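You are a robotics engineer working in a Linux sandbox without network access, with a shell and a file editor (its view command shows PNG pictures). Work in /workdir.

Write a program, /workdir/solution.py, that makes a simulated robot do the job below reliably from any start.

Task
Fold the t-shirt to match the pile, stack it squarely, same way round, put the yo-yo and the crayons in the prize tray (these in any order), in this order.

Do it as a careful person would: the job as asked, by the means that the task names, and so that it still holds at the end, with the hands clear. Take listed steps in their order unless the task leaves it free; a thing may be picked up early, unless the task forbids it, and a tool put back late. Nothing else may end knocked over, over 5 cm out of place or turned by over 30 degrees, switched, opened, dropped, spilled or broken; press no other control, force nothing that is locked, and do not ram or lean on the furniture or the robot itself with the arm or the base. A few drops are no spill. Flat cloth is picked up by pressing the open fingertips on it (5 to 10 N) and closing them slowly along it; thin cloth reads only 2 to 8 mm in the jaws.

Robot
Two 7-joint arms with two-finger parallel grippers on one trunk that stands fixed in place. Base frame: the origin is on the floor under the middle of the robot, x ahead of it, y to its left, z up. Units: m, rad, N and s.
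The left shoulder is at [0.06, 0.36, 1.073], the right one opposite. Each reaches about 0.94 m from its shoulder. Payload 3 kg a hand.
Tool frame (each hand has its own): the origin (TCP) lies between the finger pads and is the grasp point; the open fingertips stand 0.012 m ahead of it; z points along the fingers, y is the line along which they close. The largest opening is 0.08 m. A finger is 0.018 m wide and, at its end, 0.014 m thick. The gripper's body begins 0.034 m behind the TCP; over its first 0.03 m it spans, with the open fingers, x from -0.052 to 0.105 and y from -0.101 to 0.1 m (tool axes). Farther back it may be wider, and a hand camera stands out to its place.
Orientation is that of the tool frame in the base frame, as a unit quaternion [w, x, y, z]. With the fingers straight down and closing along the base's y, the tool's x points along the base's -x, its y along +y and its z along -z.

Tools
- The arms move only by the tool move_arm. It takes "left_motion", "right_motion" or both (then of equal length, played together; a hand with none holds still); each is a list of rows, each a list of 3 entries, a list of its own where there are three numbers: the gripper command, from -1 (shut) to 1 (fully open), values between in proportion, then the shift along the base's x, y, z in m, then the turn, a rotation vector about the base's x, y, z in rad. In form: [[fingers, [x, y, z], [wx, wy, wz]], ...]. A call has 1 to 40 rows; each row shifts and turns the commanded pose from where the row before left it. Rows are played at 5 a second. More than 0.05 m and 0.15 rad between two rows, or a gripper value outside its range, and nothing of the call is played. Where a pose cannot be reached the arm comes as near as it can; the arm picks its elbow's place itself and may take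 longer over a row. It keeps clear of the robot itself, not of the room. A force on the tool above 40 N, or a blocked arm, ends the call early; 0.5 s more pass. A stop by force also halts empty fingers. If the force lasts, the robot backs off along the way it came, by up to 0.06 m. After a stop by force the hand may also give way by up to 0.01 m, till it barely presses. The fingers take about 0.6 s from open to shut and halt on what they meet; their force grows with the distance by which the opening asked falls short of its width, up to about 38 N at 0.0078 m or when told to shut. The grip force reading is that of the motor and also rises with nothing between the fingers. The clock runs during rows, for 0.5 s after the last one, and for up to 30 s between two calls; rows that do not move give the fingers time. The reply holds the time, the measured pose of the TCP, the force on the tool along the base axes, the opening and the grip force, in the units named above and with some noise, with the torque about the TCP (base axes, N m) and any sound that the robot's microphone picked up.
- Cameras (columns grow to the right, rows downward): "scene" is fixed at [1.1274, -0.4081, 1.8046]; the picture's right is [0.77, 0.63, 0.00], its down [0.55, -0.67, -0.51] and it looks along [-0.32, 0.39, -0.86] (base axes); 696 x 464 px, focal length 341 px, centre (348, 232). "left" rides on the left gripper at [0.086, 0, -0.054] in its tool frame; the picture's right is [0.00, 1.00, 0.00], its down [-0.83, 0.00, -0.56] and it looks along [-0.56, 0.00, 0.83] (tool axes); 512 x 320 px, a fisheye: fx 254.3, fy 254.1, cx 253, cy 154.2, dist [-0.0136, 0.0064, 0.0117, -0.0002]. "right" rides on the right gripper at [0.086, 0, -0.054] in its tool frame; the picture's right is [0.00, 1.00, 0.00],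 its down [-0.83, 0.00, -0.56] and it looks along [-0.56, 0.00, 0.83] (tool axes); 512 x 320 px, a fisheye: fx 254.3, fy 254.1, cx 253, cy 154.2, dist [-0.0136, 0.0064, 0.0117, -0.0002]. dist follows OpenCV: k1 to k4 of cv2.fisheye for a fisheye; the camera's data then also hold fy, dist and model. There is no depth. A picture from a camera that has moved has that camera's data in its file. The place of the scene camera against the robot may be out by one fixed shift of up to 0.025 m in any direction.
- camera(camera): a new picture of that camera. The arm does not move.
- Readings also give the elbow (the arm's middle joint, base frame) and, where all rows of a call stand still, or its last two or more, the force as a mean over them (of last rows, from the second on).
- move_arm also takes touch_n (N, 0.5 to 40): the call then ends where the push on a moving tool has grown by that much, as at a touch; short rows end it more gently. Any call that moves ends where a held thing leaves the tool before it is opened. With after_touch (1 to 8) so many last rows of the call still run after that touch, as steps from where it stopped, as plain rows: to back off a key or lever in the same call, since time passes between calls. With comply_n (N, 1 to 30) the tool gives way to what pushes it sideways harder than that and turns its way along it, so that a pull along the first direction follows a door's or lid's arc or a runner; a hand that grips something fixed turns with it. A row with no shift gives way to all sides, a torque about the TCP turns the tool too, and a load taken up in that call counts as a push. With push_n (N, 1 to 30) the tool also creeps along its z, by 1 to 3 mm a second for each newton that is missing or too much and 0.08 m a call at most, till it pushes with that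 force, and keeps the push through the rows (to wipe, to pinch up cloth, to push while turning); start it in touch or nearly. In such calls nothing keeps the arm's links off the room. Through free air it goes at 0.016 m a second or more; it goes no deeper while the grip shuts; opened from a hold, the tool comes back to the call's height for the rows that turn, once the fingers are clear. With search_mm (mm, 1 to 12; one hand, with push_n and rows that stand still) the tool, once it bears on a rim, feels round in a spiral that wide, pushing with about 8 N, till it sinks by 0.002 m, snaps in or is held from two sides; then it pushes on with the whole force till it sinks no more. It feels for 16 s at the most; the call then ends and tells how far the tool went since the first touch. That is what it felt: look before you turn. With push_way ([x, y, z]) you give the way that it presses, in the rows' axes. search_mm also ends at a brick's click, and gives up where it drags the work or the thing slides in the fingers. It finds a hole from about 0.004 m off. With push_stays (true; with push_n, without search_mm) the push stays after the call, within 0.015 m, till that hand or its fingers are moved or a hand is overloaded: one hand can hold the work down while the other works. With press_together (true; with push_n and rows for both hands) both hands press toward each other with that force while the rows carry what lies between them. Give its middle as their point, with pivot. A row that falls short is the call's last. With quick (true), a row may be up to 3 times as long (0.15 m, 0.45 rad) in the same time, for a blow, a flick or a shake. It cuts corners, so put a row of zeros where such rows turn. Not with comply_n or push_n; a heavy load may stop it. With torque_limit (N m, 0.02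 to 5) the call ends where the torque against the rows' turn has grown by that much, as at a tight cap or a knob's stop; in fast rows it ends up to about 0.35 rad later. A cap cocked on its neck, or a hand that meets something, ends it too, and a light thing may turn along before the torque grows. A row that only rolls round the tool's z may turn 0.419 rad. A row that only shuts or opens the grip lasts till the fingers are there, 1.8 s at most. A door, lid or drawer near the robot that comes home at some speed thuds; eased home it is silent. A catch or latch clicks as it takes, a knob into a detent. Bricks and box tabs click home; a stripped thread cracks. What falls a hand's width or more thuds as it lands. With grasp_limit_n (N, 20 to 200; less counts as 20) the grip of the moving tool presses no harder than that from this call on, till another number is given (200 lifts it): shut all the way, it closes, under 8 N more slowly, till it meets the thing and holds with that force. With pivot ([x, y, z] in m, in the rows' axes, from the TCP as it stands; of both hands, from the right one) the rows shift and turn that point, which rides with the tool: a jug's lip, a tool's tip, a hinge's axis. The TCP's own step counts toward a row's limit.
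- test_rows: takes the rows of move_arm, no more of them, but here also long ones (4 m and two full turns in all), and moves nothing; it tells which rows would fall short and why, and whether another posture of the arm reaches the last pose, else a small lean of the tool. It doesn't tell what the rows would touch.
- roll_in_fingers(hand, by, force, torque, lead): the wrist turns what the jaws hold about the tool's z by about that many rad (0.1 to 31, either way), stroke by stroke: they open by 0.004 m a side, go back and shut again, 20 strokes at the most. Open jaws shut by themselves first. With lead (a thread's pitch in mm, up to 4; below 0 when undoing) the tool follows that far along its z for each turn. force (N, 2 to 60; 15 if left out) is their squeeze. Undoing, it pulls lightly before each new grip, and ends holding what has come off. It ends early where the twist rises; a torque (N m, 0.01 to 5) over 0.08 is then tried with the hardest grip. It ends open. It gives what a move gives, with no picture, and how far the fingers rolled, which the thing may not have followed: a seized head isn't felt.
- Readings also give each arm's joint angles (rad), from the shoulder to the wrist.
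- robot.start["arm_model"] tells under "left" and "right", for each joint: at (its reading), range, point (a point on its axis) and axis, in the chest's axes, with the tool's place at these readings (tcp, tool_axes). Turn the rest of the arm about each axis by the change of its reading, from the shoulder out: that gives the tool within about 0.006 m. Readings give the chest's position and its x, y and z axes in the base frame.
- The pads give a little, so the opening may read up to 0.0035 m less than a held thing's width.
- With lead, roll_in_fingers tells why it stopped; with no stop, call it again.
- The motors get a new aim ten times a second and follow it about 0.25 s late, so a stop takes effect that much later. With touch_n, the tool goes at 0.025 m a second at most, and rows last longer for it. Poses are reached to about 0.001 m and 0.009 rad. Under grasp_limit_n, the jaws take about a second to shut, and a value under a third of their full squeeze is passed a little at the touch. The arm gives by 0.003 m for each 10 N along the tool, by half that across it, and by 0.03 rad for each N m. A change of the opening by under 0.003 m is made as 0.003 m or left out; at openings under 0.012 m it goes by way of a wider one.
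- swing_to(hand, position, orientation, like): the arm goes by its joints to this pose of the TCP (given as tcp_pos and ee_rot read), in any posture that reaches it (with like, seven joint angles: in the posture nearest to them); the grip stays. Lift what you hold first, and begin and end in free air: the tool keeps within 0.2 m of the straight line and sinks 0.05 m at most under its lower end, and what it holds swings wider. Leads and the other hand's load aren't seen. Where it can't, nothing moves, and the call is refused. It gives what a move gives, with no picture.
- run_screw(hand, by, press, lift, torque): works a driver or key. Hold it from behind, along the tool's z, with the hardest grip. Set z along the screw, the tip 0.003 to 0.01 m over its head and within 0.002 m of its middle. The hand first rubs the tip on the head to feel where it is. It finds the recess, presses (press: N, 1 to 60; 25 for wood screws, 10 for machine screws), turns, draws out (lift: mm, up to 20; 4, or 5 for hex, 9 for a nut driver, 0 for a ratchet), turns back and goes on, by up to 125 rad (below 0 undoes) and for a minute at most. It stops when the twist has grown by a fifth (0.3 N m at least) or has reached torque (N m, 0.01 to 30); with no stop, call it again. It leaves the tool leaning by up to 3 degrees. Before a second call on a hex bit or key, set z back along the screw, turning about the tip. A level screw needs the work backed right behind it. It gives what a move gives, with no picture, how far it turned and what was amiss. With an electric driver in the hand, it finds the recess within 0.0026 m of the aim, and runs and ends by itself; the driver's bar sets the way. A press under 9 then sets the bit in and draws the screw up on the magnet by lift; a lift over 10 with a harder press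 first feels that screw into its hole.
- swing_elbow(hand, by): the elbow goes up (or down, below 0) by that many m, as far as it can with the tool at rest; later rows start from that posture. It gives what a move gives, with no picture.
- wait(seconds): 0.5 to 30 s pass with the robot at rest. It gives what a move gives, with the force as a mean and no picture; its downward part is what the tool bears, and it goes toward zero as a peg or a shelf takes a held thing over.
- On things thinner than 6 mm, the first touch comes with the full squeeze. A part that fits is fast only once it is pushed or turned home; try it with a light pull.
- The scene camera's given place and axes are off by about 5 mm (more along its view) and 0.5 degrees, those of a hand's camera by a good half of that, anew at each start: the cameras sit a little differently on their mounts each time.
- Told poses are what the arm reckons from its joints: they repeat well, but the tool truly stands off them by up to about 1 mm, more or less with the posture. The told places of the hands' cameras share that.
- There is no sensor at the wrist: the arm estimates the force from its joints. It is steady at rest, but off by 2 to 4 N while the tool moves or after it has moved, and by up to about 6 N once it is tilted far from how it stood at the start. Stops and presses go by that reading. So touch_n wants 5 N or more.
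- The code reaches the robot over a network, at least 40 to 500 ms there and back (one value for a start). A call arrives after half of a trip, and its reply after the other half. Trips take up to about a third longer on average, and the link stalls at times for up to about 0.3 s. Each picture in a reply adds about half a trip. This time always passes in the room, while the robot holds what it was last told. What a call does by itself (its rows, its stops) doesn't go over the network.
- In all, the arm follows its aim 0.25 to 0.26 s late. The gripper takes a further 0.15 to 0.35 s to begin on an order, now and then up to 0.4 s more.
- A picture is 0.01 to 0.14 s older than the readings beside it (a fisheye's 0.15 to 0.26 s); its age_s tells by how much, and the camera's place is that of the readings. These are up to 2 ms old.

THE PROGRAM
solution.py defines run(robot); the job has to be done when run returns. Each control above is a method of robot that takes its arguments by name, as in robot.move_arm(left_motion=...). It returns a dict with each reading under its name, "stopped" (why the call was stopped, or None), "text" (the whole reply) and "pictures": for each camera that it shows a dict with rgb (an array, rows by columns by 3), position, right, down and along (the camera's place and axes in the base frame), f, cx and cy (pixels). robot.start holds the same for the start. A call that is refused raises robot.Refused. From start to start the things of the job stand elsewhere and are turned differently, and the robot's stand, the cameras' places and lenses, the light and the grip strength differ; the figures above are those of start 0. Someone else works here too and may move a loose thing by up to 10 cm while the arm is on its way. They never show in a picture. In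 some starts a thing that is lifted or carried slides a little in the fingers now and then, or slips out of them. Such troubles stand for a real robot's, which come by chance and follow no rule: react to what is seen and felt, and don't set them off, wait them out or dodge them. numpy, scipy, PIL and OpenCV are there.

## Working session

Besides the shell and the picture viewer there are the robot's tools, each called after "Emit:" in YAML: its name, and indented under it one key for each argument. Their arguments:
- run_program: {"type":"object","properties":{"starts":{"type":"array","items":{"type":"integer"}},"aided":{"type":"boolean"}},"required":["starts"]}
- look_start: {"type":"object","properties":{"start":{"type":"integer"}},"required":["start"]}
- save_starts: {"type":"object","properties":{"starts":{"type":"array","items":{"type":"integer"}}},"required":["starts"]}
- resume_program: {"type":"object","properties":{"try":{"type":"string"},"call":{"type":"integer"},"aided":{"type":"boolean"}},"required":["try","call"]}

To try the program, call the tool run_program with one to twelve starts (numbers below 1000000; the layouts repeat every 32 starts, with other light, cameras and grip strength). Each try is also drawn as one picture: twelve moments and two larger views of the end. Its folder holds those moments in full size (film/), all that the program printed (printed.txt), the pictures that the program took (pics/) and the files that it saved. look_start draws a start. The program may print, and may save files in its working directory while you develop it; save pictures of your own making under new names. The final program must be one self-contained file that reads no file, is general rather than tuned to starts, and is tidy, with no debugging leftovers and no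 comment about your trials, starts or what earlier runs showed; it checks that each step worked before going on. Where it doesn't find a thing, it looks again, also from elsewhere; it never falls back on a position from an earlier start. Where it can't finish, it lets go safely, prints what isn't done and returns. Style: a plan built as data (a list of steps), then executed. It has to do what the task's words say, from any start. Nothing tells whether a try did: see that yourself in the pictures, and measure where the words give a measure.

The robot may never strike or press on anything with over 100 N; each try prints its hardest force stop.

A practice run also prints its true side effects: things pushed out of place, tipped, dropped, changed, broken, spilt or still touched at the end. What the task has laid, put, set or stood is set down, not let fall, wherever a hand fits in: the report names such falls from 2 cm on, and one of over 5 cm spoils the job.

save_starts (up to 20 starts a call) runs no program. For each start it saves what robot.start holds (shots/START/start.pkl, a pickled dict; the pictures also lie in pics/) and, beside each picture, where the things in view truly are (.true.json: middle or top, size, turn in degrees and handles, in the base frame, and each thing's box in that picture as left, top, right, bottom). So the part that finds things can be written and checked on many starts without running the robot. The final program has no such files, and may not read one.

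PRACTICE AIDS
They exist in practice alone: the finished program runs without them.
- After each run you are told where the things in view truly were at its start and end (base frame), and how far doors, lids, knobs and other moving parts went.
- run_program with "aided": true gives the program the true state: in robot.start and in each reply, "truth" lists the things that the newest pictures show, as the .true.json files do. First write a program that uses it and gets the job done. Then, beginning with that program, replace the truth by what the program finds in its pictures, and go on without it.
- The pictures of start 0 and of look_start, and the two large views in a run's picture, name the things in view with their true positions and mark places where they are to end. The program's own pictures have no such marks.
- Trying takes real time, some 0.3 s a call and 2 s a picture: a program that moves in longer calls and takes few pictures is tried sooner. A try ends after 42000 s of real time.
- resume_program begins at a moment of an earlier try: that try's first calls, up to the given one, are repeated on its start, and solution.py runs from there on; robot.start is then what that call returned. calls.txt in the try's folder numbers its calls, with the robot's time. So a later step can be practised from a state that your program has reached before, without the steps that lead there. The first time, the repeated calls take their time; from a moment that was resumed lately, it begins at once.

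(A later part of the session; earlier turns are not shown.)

Emit:
run_program:
  starts: [416,418,226,1026,400,272,1008,1040,360,40]

```text
start 416: the program ran to its end; ended at 503 s after 198 calls; force stops 0; side effects: none; picture: runs/055_start416/film.png
truly, at the start (base frame, m): orange t-shirt middle [0.423, -0.251, 0.761], its own corners (two of the hem, then the upper outer ends) [[0.439, -0.309, 0.74], [0.396, -0.277, 0.736], [0.457, -0.245, 0.736], [0.277, -0.236, 0.742]], the middle of its top edge [0.389, -0.207, 0.736], 21% lying open; yo-yo middle [0.652, -0.279, 0.751], turned -23.0 degrees; tray top [0.671, -0.827, 0.739], turned -122.0 degrees; crayons middle [0.652, -0.121, 0.745], turned 99.0 degrees; pizza box leaflet middle [0.812, -0.248, 0.867], turned -89.0 degrees
truly, at the end (base frame, m): orange t-shirt middle [0.399, -0.891, 0.79], its own corners (two of the hem, then the upper outer ends) [[0.525, -0.843, 0.784], [0.522, -0.915, 0.791], [0.426, -0.904, 0.788], [0.45, -0.88, 0.79]], the middle of its top edge [0.512, -0.906, 0.793], 28% lying open; yo-yo middle [0.655, -0.856, 0.755], turned 79.0 degrees; tray top [0.671, -0.827, 0.739], turned -122.0 degrees; crayons middle [0.69, -0.799, 0.749], turned 145.0 degrees
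Trouble: the crayons is not between the fingers
All done.

start 418: the program ran to its end; ended at 469 s after 186 calls; force stops 0; side effects: none; picture: runs/055_start418/film.png
truly, at the start (base frame, m): orange t-shirt middle [0.46, -0.161, 0.765], its own corners (two of the hem, then the upper outer ends) [[0.483, -0.216, 0.744], [0.436, -0.189, 0.741], [0.493, -0.151, 0.74], [0.314, -0.162, 0.746]], the middle of its top edge [0.421, -0.121, 0.741], 20% lying open; yo-yo middle [0.672, -0.224, 0.755], turned 78.0 degrees; tray top [0.653, -0.85, 0.743], turned -76.0 degrees; crayons middle [0.652, -0.076, 0.749], turned 54.0 degrees
truly, at the end (base frame, m): orange t-shirt middle [0.349, -0.86, 0.794], its own corners (two of the hem, then the upper outer ends) [[0.482, -0.8, 0.787], [0.453, -0.892, 0.792], [0.382, -0.851, 0.792], [0.408, -0.808, 0.789]], the middle of its top edge [0.465, -0.879, 0.801], 28% lying open; yo-yo middle [0.666, -0.883, 0.759], turned 19.0 degrees; tray top [0.653, -0.85, 0.743], turned -76.0 degrees; crayons middle [0.655, -0.82, 0.753], turned 13.0 degrees
All done.

start 226: the program ran to its end; ended at 395 s after 140 calls; force stops 0; side effects: none; picture: runs/055_start226/film.png
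truly, at the start (base frame, m): orange t-shirt middle [0.504, -0.216, 0.766], its own corners (two of the hem, then the upper outer ends) [[0.527, -0.271, 0.745], [0.48, -0.245, 0.741], [0.537, -0.206, 0.74], [0.358, -0.218, 0.746]], the middle of its top edge [0.465, -0.176, 0.741], 20% lying open; yo-yo middle [0.716, -0.28, 0.755], turned 78.0 degrees; tray top [0.696, -0.905, 0.743], turned -76.0 degrees; crayons middle [0.696, -0.132, 0.749], turned 54.0 degrees
truly, at the end (base frame, m): orange t-shirt middle [0.535, -0.054, 0.677], its own corners (two of the hem, then the upper outer ends) [[0.555, -0.041, 0.471], [0.513, -0.021, 0.459], [0.48, -0.074, 0.74], [0.49, -0.105, 0.746]], the middle of its top edge [0.545, -0.206, 0.741], 24% lying open; yo-yo middle [0.78, -0.741, 0.755], turned 1.0 degrees; tray top [0.696, -0.905, 0.743], turned -76.0 degrees; crayons middle [0.661, -0.74, 0.749], turned 50.0 degrees
  return _methods._mean(a, axis=axis, dtype=dtype,
  ret = ret.dtype.type(ret / rcount)
Trouble: the cloth is out of reach
Trouble: there is no room for the pile where both hands reach
Trouble: there is no room for the pile where both hands reach
Not done: slide the pile to where both hands reach it; fold the shirt in half onto the pile; see that it lies neatly; bring the tray within reach; put the crayons in the tray; put the yo-yo in the tray; see that both toys lie in the tray

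start 1026: the program ran to its end; ended at 434 s after 156 calls; force stops 0; side effects: fd tee on the floor; picture: runs/055_start1026/film.png
truly, at the start (base frame, m): orange t-shirt middle [0.504, -0.216, 0.768], its own corners (two of the hem, then the upper outer ends) [[0.527, -0.271, 0.747], [0.48, -0.245, 0.743], [0.537, -0.206, 0.743], [0.358, -0.218, 0.749]], the middle of its top edge [0.465, -0.176, 0.743], 20% lying open; yo-yo middle [0.716, -0.28, 0.757], turned 78.0 degrees; tray top [0.696, -0.905, 0.745], turned -76.0 degrees; crayons middle [0.696, -0.132, 0.751], turned 54.0 degrees; folded orange t-shirt middle [0.385, -0.909, 0.773], turned -90.0 degrees
truly, at the end (base frame, m): orange t-shirt middle [0.512, 0.032, 0.029], its own corners (two of the hem, then the upper outer ends) [[0.543, -0.038, 0.003], [0.468, -0.073, 0.007], [0.503, -0.03, 0.069], [0.515, -0.014, 0.067]], the middle of its top edge [0.459, 0.102, 0.019], 22% lying open; yo-yo middle [0.761, -0.739, 0.757], turned -8.0 degrees; tray top [0.696, -0.905, 0.745], turned -76.0 degrees; crayons middle [0.639, -0.742, 0.751], turned 51.0 degrees
Trouble: the cloth is out of reach
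Trouble: there is no room for the pile where both hands reach
Trouble: there is no room for the pile where both hands reach
Not done: slide the pile to where both hands reach it; fold the shirt in half onto the pile; see that it lies neatly; bring the tray within reach; put the crayons in the tray; put the yo-yo in the tray; see that both toys lie in the tray

start 400: the program ran to its end; ended at 580 s after 230 calls; force stops 0; side effects: none; picture: runs/055_start400/film.png
truly, at the start (base frame, m): orange t-shirt middle [0.427, -0.283, 0.765], its own corners (two of the hem, then the upper outer ends) [[0.454, -0.336, 0.745], [0.405, -0.314, 0.741], [0.459, -0.271, 0.74], [0.281, -0.297, 0.746]], the middle of its top edge [0.385, -0.246, 0.741], 20% lying open; yo-yo middle [0.639, -0.346, 0.755], turned 154.0 degrees; tray top [0.72, -0.882, 0.743], turned -62.0 degrees; crayons middle [0.544, -0.112, 0.749], turned -93.0 degrees; pizza box leaflet middle [0.827, -0.268, 0.872], turned -86.0 degrees
truly, at the end (base frame, m): orange t-shirt middle [0.476, -0.988, 0.793], its own corners (two of the hem, then the upper outer ends) [[0.594, -0.895, 0.784], [0.628, -1.03, 0.781], [0.514, -0.982, 0.787], [0.512, -0.95, 0.786]], the middle of its top edge [0.579, -0.957, 0.798], 30% lying open; yo-yo middle [0.695, -0.838, 0.759], turned 107.0 degrees; tray top [0.72, -0.882, 0.743], turned -62.0 degrees; crayons middle [0.714, -0.907, 0.753], turned -34.0 degrees
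Trouble: something is in the way of the yo-yo
Trouble: the yo-yo is not between the fingers
All done.

start 272: the program ran to its end; ended at 461 s after 164 calls; force stops 1, the hardest at 40 N; side effects: none; picture: runs/055_start272/film.png
truly, at the start (base frame, m): orange t-shirt middle [0.427, -0.283, 0.764], its own corners (two of the hem, then the upper outer ends) [[0.454, -0.336, 0.743], [0.405, -0.314, 0.739], [0.459, -0.271, 0.739], [0.281, -0.297, 0.744]], the middle of its top edge [0.385, -0.246, 0.739], 20% lying open; yo-yo middle [0.639, -0.346, 0.753], turned 154.0 degrees; tray top [0.72, -0.882, 0.741], turned -62.0 degrees; crayons middle [0.544, -0.112, 0.747], turned -93.0 degrees
truly, at the end (base frame, m): orange t-shirt middle [0.454, -0.049, 0.66], its own corners (two of the hem, then the upper outer ends) [[0.474, -0.044, 0.423], [0.445, -0.02, 0.443], [0.409, -0.069, 0.738], [0.426, -0.103, 0.745]], the middle of its top edge [0.503, -0.175, 0.739], 21% lying open; yo-yo middle [0.78, -0.7, 0.753], turned 128.0 degrees; tray top [0.72, -0.882, 0.741], turned -62.0 degrees; crayons middle [0.699, -0.698, 0.747], turned -89.0 degrees
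Trouble: the yo-yo is not between the fingers
  return _methods._mean(a, axis=axis, dtype=dtype,
  ret = ret.dtype.type(ret / rcount)
Trouble: the cloth is out of reach
Trouble: there is no room for the pile where both hands reach
Trouble: there is no room for the pile where both hands reach
Trouble: the pile does not slide
Not done: slide the pile to where both hands reach it; fold the shirt in half onto the pile; see that it lies neatly; bring the tray within reach; put the crayons in the tray; put the yo-yo in the tray; see that both toys lie in the tray

start 1008: the program ran to its end; ended at 272 s after 97 calls; force stops 0; side effects: fd tee on the floor; picture: runs/055_start1008/film.png
truly, at the start (base frame, m): orange t-shirt middle [0.427, -0.283, 0.763], its own corners (two of the hem, then the upper outer ends) [[0.454, -0.336, 0.742], [0.405, -0.314, 0.738], [0.459, -0.271, 0.738], [0.281, -0.297, 0.743]], the middle of its top edge [0.385, -0.246, 0.738], 20% lying open; yo-yo middle [0.639, -0.346, 0.752], turned 154.0 degrees; tray top [0.72, -0.882, 0.74], turned -62.0 degrees; crayons middle [0.544, -0.112, 0.746], turned -93.0 degrees
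truly, at the end (base frame, m): orange t-shirt middle [0.439, 0.584, 0.021], its own corners (two of the hem, then the upper outer ends) [[0.326, 0.636, -0.001], [0.41, 0.669, 0.022], [0.399, 0.449, 0.0], [0.593, 0.579, -0.003]], the middle of its top edge [0.362, 0.613, -0.002], 21% lying open; yo-yo middle [0.796, -0.719, 0.752], turned -95.0 degrees; tray top [0.72, -0.882, 0.74], turned -62.0 degrees; crayons middle [0.682, -0.718, 0.746], turned -150.0 degrees
Trouble: a move ended early (out of reach)
Trouble: no corner of the shirt is within reach
Trouble: no corner of the shirt is within reach
Trouble: no corner of the shirt is within reach
Not done: lay the shirt flat; fold its sides under; see that they are even; slide the pile to where both hands reach it; fold the shirt in half onto the pile; see that it lies neatly; bring the tray within reach; put the crayons in the tray; put the yo-yo in the tray; see that both toys lie in the tray

start 1040: the program ran to its end; ended at 49 s after 18 calls; force stops 0; side effects: none; picture: runs/055_start1040/film.png
truly, at the start (base frame, m): orange t-shirt middle [0.427, -0.283, 0.765], its own corners (two of the hem, then the upper outer ends) [[0.454, -0.336, 0.744], [0.405, -0.314, 0.74], [0.459, -0.271, 0.74], [0.281, -0.297, 0.745]], the middle of its top edge [0.385, -0.246, 0.74], 20% lying open; yo-yo middle [0.639, -0.346, 0.754], turned 154.0 degrees; tray top [0.72, -0.882, 0.742], turned -62.0 degrees; crayons middle [0.544, -0.112, 0.748], turned -93.0 degrees; pizza box leaflet middle [0.827, -0.268, 0.871], turned -86.0 degrees
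truly, at the end (base frame, m): orange t-shirt middle [0.427, -0.283, 0.765], its own corners (two of the hem, then the upper outer ends) [[0.454, -0.336, 0.744], [0.405, -0.314, 0.74], [0.459, -0.271, 0.74], [0.281, -0.297, 0.745]], the middle of its top edge [0.385, -0.246, 0.74], 20% lying open; yo-yo middle [0.639, -0.346, 0.754], turned 154.0 degrees; tray top [0.72, -0.882, 0.742], turned -62.0 degrees; crayons middle [0.544, -0.112, 0.748], turned -93.0 degrees
Trouble: the pile is out of reach
Not done: bring the pile within reach; choose where to spread the shirt; move the toys out of the way; lay the shirt flat; fold its sides under; see that they are even; slide the pile to where both hands reach it; fold the shirt in half onto the pile; see that it lies neatly; bring the tray within reach; put the crayons in the tray; put the yo-yo in the tray; see that both toys lie in the tray

start 360: the program ran to its end; ended at 536 s after 192 calls; force stops 0; side effects: none; picture: runs/055_start360/film.png
truly, at the start (base frame, m): orange t-shirt middle [0.5, -0.196, 0.769], its own corners (two of the hem, then the upper outer ends) [[0.535, -0.245, 0.749], [0.484, -0.229, 0.745], [0.531, -0.179, 0.744], [0.358, -0.23, 0.75]], the middle of its top edge [0.454, -0.166, 0.745], 20% lying open; yo-yo middle [0.715, -0.259, 0.759], turned 98.0 degrees; tray top [0.756, -0.786, 0.747], turned -65.0 degrees; crayons middle [0.671, -0.15, 0.753], turned -95.0 degrees; pizza box leaflet middle [0.868, -0.187, 0.876], turned -88.0 degrees
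truly, at the end (base frame, m): orange t-shirt middle [0.486, -0.907, 0.797], its own corners (two of the hem, then the upper outer ends) [[0.583, -0.807, 0.793], [0.626, -0.928, 0.784], [0.51, -0.904, 0.791], [0.526, -0.849, 0.791]], the middle of its top edge [0.599, -0.869, 0.786], 27% lying open; yo-yo middle [0.737, -0.74, 0.763], turned 18.0 degrees; tray top [0.756, -0.786, 0.747], turned -65.0 degrees; crayons middle [0.765, -0.81, 0.757], turned -29.0 degrees
All done.

start 40: the program ran to its end; ended at 673 s after 231 calls; force stops 0; side effects: none; picture: runs/055_start40/film.png
truly, at the start (base frame, m): orange t-shirt middle [0.549, -0.145, 0.764], its own corners (two of the hem, then the upper outer ends) [[0.584, -0.193, 0.743], [0.532, -0.178, 0.739], [0.579, -0.128, 0.739], [0.407, -0.179, 0.745]], the middle of its top edge [0.502, -0.114, 0.739], 20% lying open; yo-yo middle [0.764, -0.208, 0.754], turned 98.0 degrees; tray top [0.804, -0.734, 0.742], turned -65.0 degrees; crayons middle [0.72, -0.098, 0.748], turned -95.0 degrees
truly, at the end (base frame, m): orange t-shirt middle [0.562, -0.858, 0.791], its own corners (two of the hem, then the upper outer ends) [[0.662, -0.769, 0.789], [0.713, -0.898, 0.781], [0.615, -0.839, 0.787], [0.592, -0.809, 0.783]], the middle of its top edge [0.671, -0.827, 0.792], 29% lying open; yo-yo middle [0.786, -0.698, 0.758], turned 143.0 degrees; tray top [0.804, -0.734, 0.742], turned -65.0 degrees; crayons middle [0.808, -0.766, 0.752], turned -31.0 degrees
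Trouble: a move ended early (stopped in row 8 (right hand): the held thing left the tool; the commanded pose is now the measured one)
Trouble: a move ended early (stopped in row 8 (right hand): the held thing left the tool; the commanded pose is now the measured one)
Trouble: the shirt does not lie neatly
Trouble: there is no room beside the pile to fold the shirt again
Trouble: the shirt does not lie neatly
Trouble: there is no room beside the pile to fold the shirt again
Trouble: the shirt does not lie neatly
Not done: see that it lies neatly
```

```bash
cd /workdir && ls runs | tail -30 && wc -l src/*
```

```text
052_start416
052_start417
052_start418
052_start419
052_start420
052_start421
052_start422
052_start423
052_start424
052_start425
054_start1008
054_start1026
054_start1040
054_start226
054_start272
054_start360
054_start40
054_start400
054_start416
054_start418
055_start1008
055_start1026
055_start1040
055_start226
055_start272
055_start360
055_start40
055_start400
055_start416
055_start418
   111 src/a_head.py
   227 src/b_vision.py
   212 src/c_arms.py
   120 src/d_table.py
   250 src/e_work.py
   302 src/f_fold.py
   292 src/g_stack.py
   324 src/h_toys.py
    71 src/i_plan.py
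  1909 total
```

```bash
cd /workdir && diff -ru old/src_040 src
```

```text
diff -ru old/src_040/f_fold.py src/f_fold.py
--- old/src_040/f_fold.py	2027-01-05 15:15:00.126987966 +0000
+++ src/f_fold.py	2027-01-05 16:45:54.540668664 +0000
@@ -1,6 +1,6 @@
 # ---------------------------------------------------------------- spreading and folding the shirt
 
-INSET, STRIP_LENGTH, WORST_MISFIT = 0.018, 0.475, 0.8
+INSET, STRIP_LENGTH, WORST_MISFIT = 0.018, 0.475, 1.0
 # Folding a side under, per waypoint: how far inward and how high the hands go, and their share of the way to the fold.
 SLEEVE_TUCK = np.array([[0, 0, 0], [0.015, 0.06, 0.3], [0.08, 0.145, 0.7], [0.19, 0.178, 1],
                         [0.125, 0.138, 1], [0.095, 0.072, 1], [-0.016, 0.022, 1]])
@@ -113,7 +113,8 @@
             aside = half + 0.04 - y * np.sign(y.mean(1))[:, None]
             along, aside = (np.max(need * (other > 0.02), 1, initial=0)
                             for need, other in ((along, aside), (aside, along)))
-            return np.minimum(0.5 * along + 10 * np.maximum(along - 0.17, 0), 0.5 * aside + 60 * aside ** 2)
+            far_and_askew = 12 * np.maximum(along - 0.17, 0) * (angle - angles[0]) ** 2
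+            return np.minimum(0.5 * along + far_and_askew, 0.5 * aside + 60 * aside ** 2)
 
         def drawback(necks, angle):
             overhang = np.maximum(0.02 - sample(self.table.from_edge, necks[:, None] + turned(cloth, angle)).min(1), 0)
diff -ru old/src_040/g_stack.py src/g_stack.py
--- old/src_040/g_stack.py	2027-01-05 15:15:00.127053106 +0000
+++ src/g_stack.py	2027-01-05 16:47:46.467418531 +0000
@@ -12,14 +12,14 @@
 FOLDED_THICKNESS = 0.035
 # The pile looks so much smaller than it is, since its edges are rounded, and its sides run together at this angle.
 ROUNDING, PILE_TAPER = np.array([0.013, 0.007]), 0.045
-BARE_TILTS, COVERED_TILTS = (0, -0.15, -0.3), (0.5, 0.4)
+BARE_TILTS, FAR_TILTS, COVERED_TILTS = (0, -0.15, -0.3), (-0.3, -0.4, -0.5), (0.5, 0.4)
 
 
 def steered(pile, goal):
     """How near to the goal one push takes the pile when the fingers slip along its side, as tilted ones do."""
     shift, turn = goal.centre - pile.centre, wrap(goal.angle - pile.angle)
     skew = wrap(bearing(shift) - turn / 2 - pile.angle, np.pi / 2)
-    heading = way(bearing(shift) - skew * 0.04 / (shift @ shift + 0.04))
+    heading = way(bearing(shift) - skew * max(1 - length(shift) / 0.4, -0.1))
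     return Box(pile.centre + shift @ heading * heading, pile.size, goal.angle)
 
 
@@ -73,10 +73,20 @@
         self.berth = next(self.berths(), None)
         log('berth', self.berth)  #dbg
 
+    def draw_pile_in(self):
+        """A pile that lies too far off for upright fingers is drawn a little nearer by slanting ones."""
+        pile = self.home
+        if not self.berth and max(reach_to_spare(hand, pile.corners(), UPRIGHT_REACH).min() for hand in SIDE) < 0:
+            face = pile.facing(bearing(-pile.centre))
+            self.push_pile(Box(face.place([0.13, 0]), pile.size, pile.angle), FAR_TILTS)
+            self.see_pile()
+            self.berth = next(self.berths(), None)
+            log('berth', self.berth)  #dbg
+
     def berths(self, strip=None):
         """Where one push could take the pile for both hands to lay the shirt on it, the best first."""
         pile, found, ignore = self.table.things['pile'], [], ['pile'] if strip else ['pile', *TOYS]
-        shifts = 0.02 * np.array(list(product(range(-25, 26), repeat=2)))
+        shifts = 0.02 * np.array(list(product(range(-28, 29), repeat=2)))
         skews, centres = wrap(bearing(shifts) - pile.angle, np.pi / 2), pile.centre + shifts
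         for turn in angles_about(0, 0.75):
             outline = centres[:, None] + turned(along_edges(pile.corners(), 0.05) - pile.centre, turn)
@@ -116,13 +126,13 @@
             bend = swerve * share * (1 - share)
             angle = face.angle + share * turn + 6 * bend
             centre = pile.centre + share * shift + bend * (2 * share - 1) * turned(shift, np.pi / 2)
-            place = centre + turned([-face.size[0] / 2 - 0.009 - off * (1 + tilt / 2), aside], angle)
-            return np.r_[place, self.table.z + 0.002 + fingertip_drop(tilt) + up, yaw + angle - face.angle,
-                         tilt * way(angle - slant)]
+            place = centre + turned([-face.size[0] / 2 - 0.009 - off * (1 + min(tilt, tilt / 2)), aside], angle)
+            height = np.interp(tilt, (-0.5, -0.3), (0.006, 0.002)) + fingertip_drop(tilt) + up
+            return np.r_[place, self.table.z + height, yaw + angle - face.angle, tilt * way(angle - slant)]
         stations = [(0, 0.025, 0.08), (0, 0.025), *zip(np.linspace(0, 1, 7)), (1, 0.025), (1, 0.025, 0.08)]
         hands = [(hand, yaw) for hand in sorted(SIDE, key=lambda hand: -SIDE[hand] * pile.centre[1])
                  for yaw in yaws_for(hand, pile.centre + shift / 2, way(face.angle - slant + np.pi / 2))]
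-        asides = np.clip(balanced + np.array([0, 0.025, -0.025]), -0.045, 0.045)
+        asides = np.clip(balanced + np.array([0, 1, -1]) * (0.04 if tilts == FAR_TILTS else 0.025), -0.045, 0.045)
         for aside, camera_high, tilt, (hand, yaw) in product(asides, (True, False), tilts, hands):
             if camera_high != ((np.cos(yaw - face.angle) < 0) == (tilt > 0)):
                 continue
@@ -168,13 +178,18 @@
         return self.plan_paths([grips], most_cost)
 
     def choose_berth(self):
-        """The best berth that the arms can serve, and how far the strip has to give way to it along its length."""
+        """The best berth that the arms can serve, and how far the strip has to give way to it along its length.
+
+        One end may hang over the table's edge as long as the waist stays on top."""
         strip, options = self.strip, []
         away = -np.sign(strip.local(self.table.things['pile'].centre)[0]) * way(strip.angle)
-        for distance in np.arange(0, 0.18, 0.04):
+        distances, waist = np.arange(0, 0.3, 0.01), strip.centre + away * (STRIP_LENGTH - strip.size[0]) / 2
+        safe = sample(self.table.from_edge, waist + np.outer(distances, away)) > 0.05
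+        for distance in sorted({0, *distances[safe][::4], *distances[safe][-5::2]}):
             moved = Box(strip.centre + distance * away, strip.size, strip.angle)
             on_toys = sum(max(0, 0.03 - moved.outside(self.table.things[toy].centre)) for toy in TOYS)
-            bother = distance and distance + 0.06 + 3 * on_toys
+            near_edge = max(0, 0.13 - sample(self.table.from_edge, waist + distance * away))
+            bother = distance and distance + 0.06 + 3 * (on_toys + near_edge)
             options += [(berth.cost + bother, berth, distance * away)
                         for berth in islice(self.berths(moved), 0, 21, 10)]
         for most_cost, (_, berth, shift) in product((1.0, 1.6), sorted(options, key=lambda option: option[0])):
@@ -187,8 +202,7 @@
     def drag_strip(self, shift):
         strip = self.strip
         end = strip.centre + unit(shift) * (strip.size[0] / 2 - 0.035)
-        route = [np.r_[end + share * (shift + 0.01 * unit(shift)), up, 0]
-                 for share, up in ((0, PINCH_HEIGHT), (0, 0.022), (1, 0.022))]
+        route = [np.r_[end + share * shift, up, 0] for share, up in ((0, PINCH_HEIGHT), (0, 0.022), (1, 0.022))]
         paths = self.plan_paths([{hand: Grip(shift, np.array(route))} for hand in SIDE])
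         self.pinch(paths)
         self.arms.move({hand: path[1:] for hand, path in paths.items()}, speed=0.06)
@@ -197,9 +211,12 @@
         self.see_strip()
 
     def fetch_pile(self):
+        """The strip goes over the table's edge in two steps: a long end that swings down draws the rest after it."""
         berth, shift = self.choose_berth()
-        if shift.any():
-            self.drag_strip(shift)
+        last_step = min(0.07, length(shift)) * (sample(self.table.from_edge, self.strip.centre + shift) < 0.11)
+        for distance in (length(shift) - last_step, last_step):
+            if distance:
+                self.drag_strip(distance * unit(shift))
         if berth is not self.table.things['pile']:
             self.push_pile(berth, BARE_TILTS)
         self.see_pile()
@@ -240,7 +257,9 @@
     def unstack(self):
         """Takes the shirt off the pile by its shoulders and lays it out on the table."""
         pile, points = self.table.things['pile'], np.array([shoulder_point(side * 0.085) for side in SIDE.values()])
-        _, neck, angle = self.lay_site(('right', 'left'), self.fold_line(-1), pile.centre)
+        misfit, neck, angle = self.lay_site(('right', 'left'), self.fold_line(-1), pile.centre)
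+        if misfit > 0.7 * WORST_MISFIT:
+            raise OutOfReach('there is no room beside the pile to fold the shirt again')
         hanging, self.table.pile_topping = points[0, 0] - HEM[0], 0
         shoulders = pile.place(self.on_pile.place(points + [self.on_pile.size[0] / 2 - 0.02, 0]))
         routes = lay_routes(shoulders, neck + turned(points, angle), [descent(hanging, hanging)] * 2, way(angle))
diff -ru old/src_040/i_plan.py src/i_plan.py
--- old/src_040/i_plan.py	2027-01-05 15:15:00.126954536 +0000
+++ src/i_plan.py	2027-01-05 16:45:17.166744282 +0000
@@ -22,6 +22,7 @@
     Step('find the things on the table', Job.survey, tries=2),
     Step('feel the height of the table', Job.feel_table),
     Step('measure the pile', Job.measure_pile),
+    Step('bring the pile within reach', Job.draw_pile_in, tries=1),
     Step('choose where to spread the shirt', Job.choose_work_area, tries=1),
     Step('move the toys out of the way', Job.clear_work_area, tries=5, mend=Job.find_toys, vital=False),
     Step('lay the shirt flat', Job.lay_flat, tries=4, patience=800),
```

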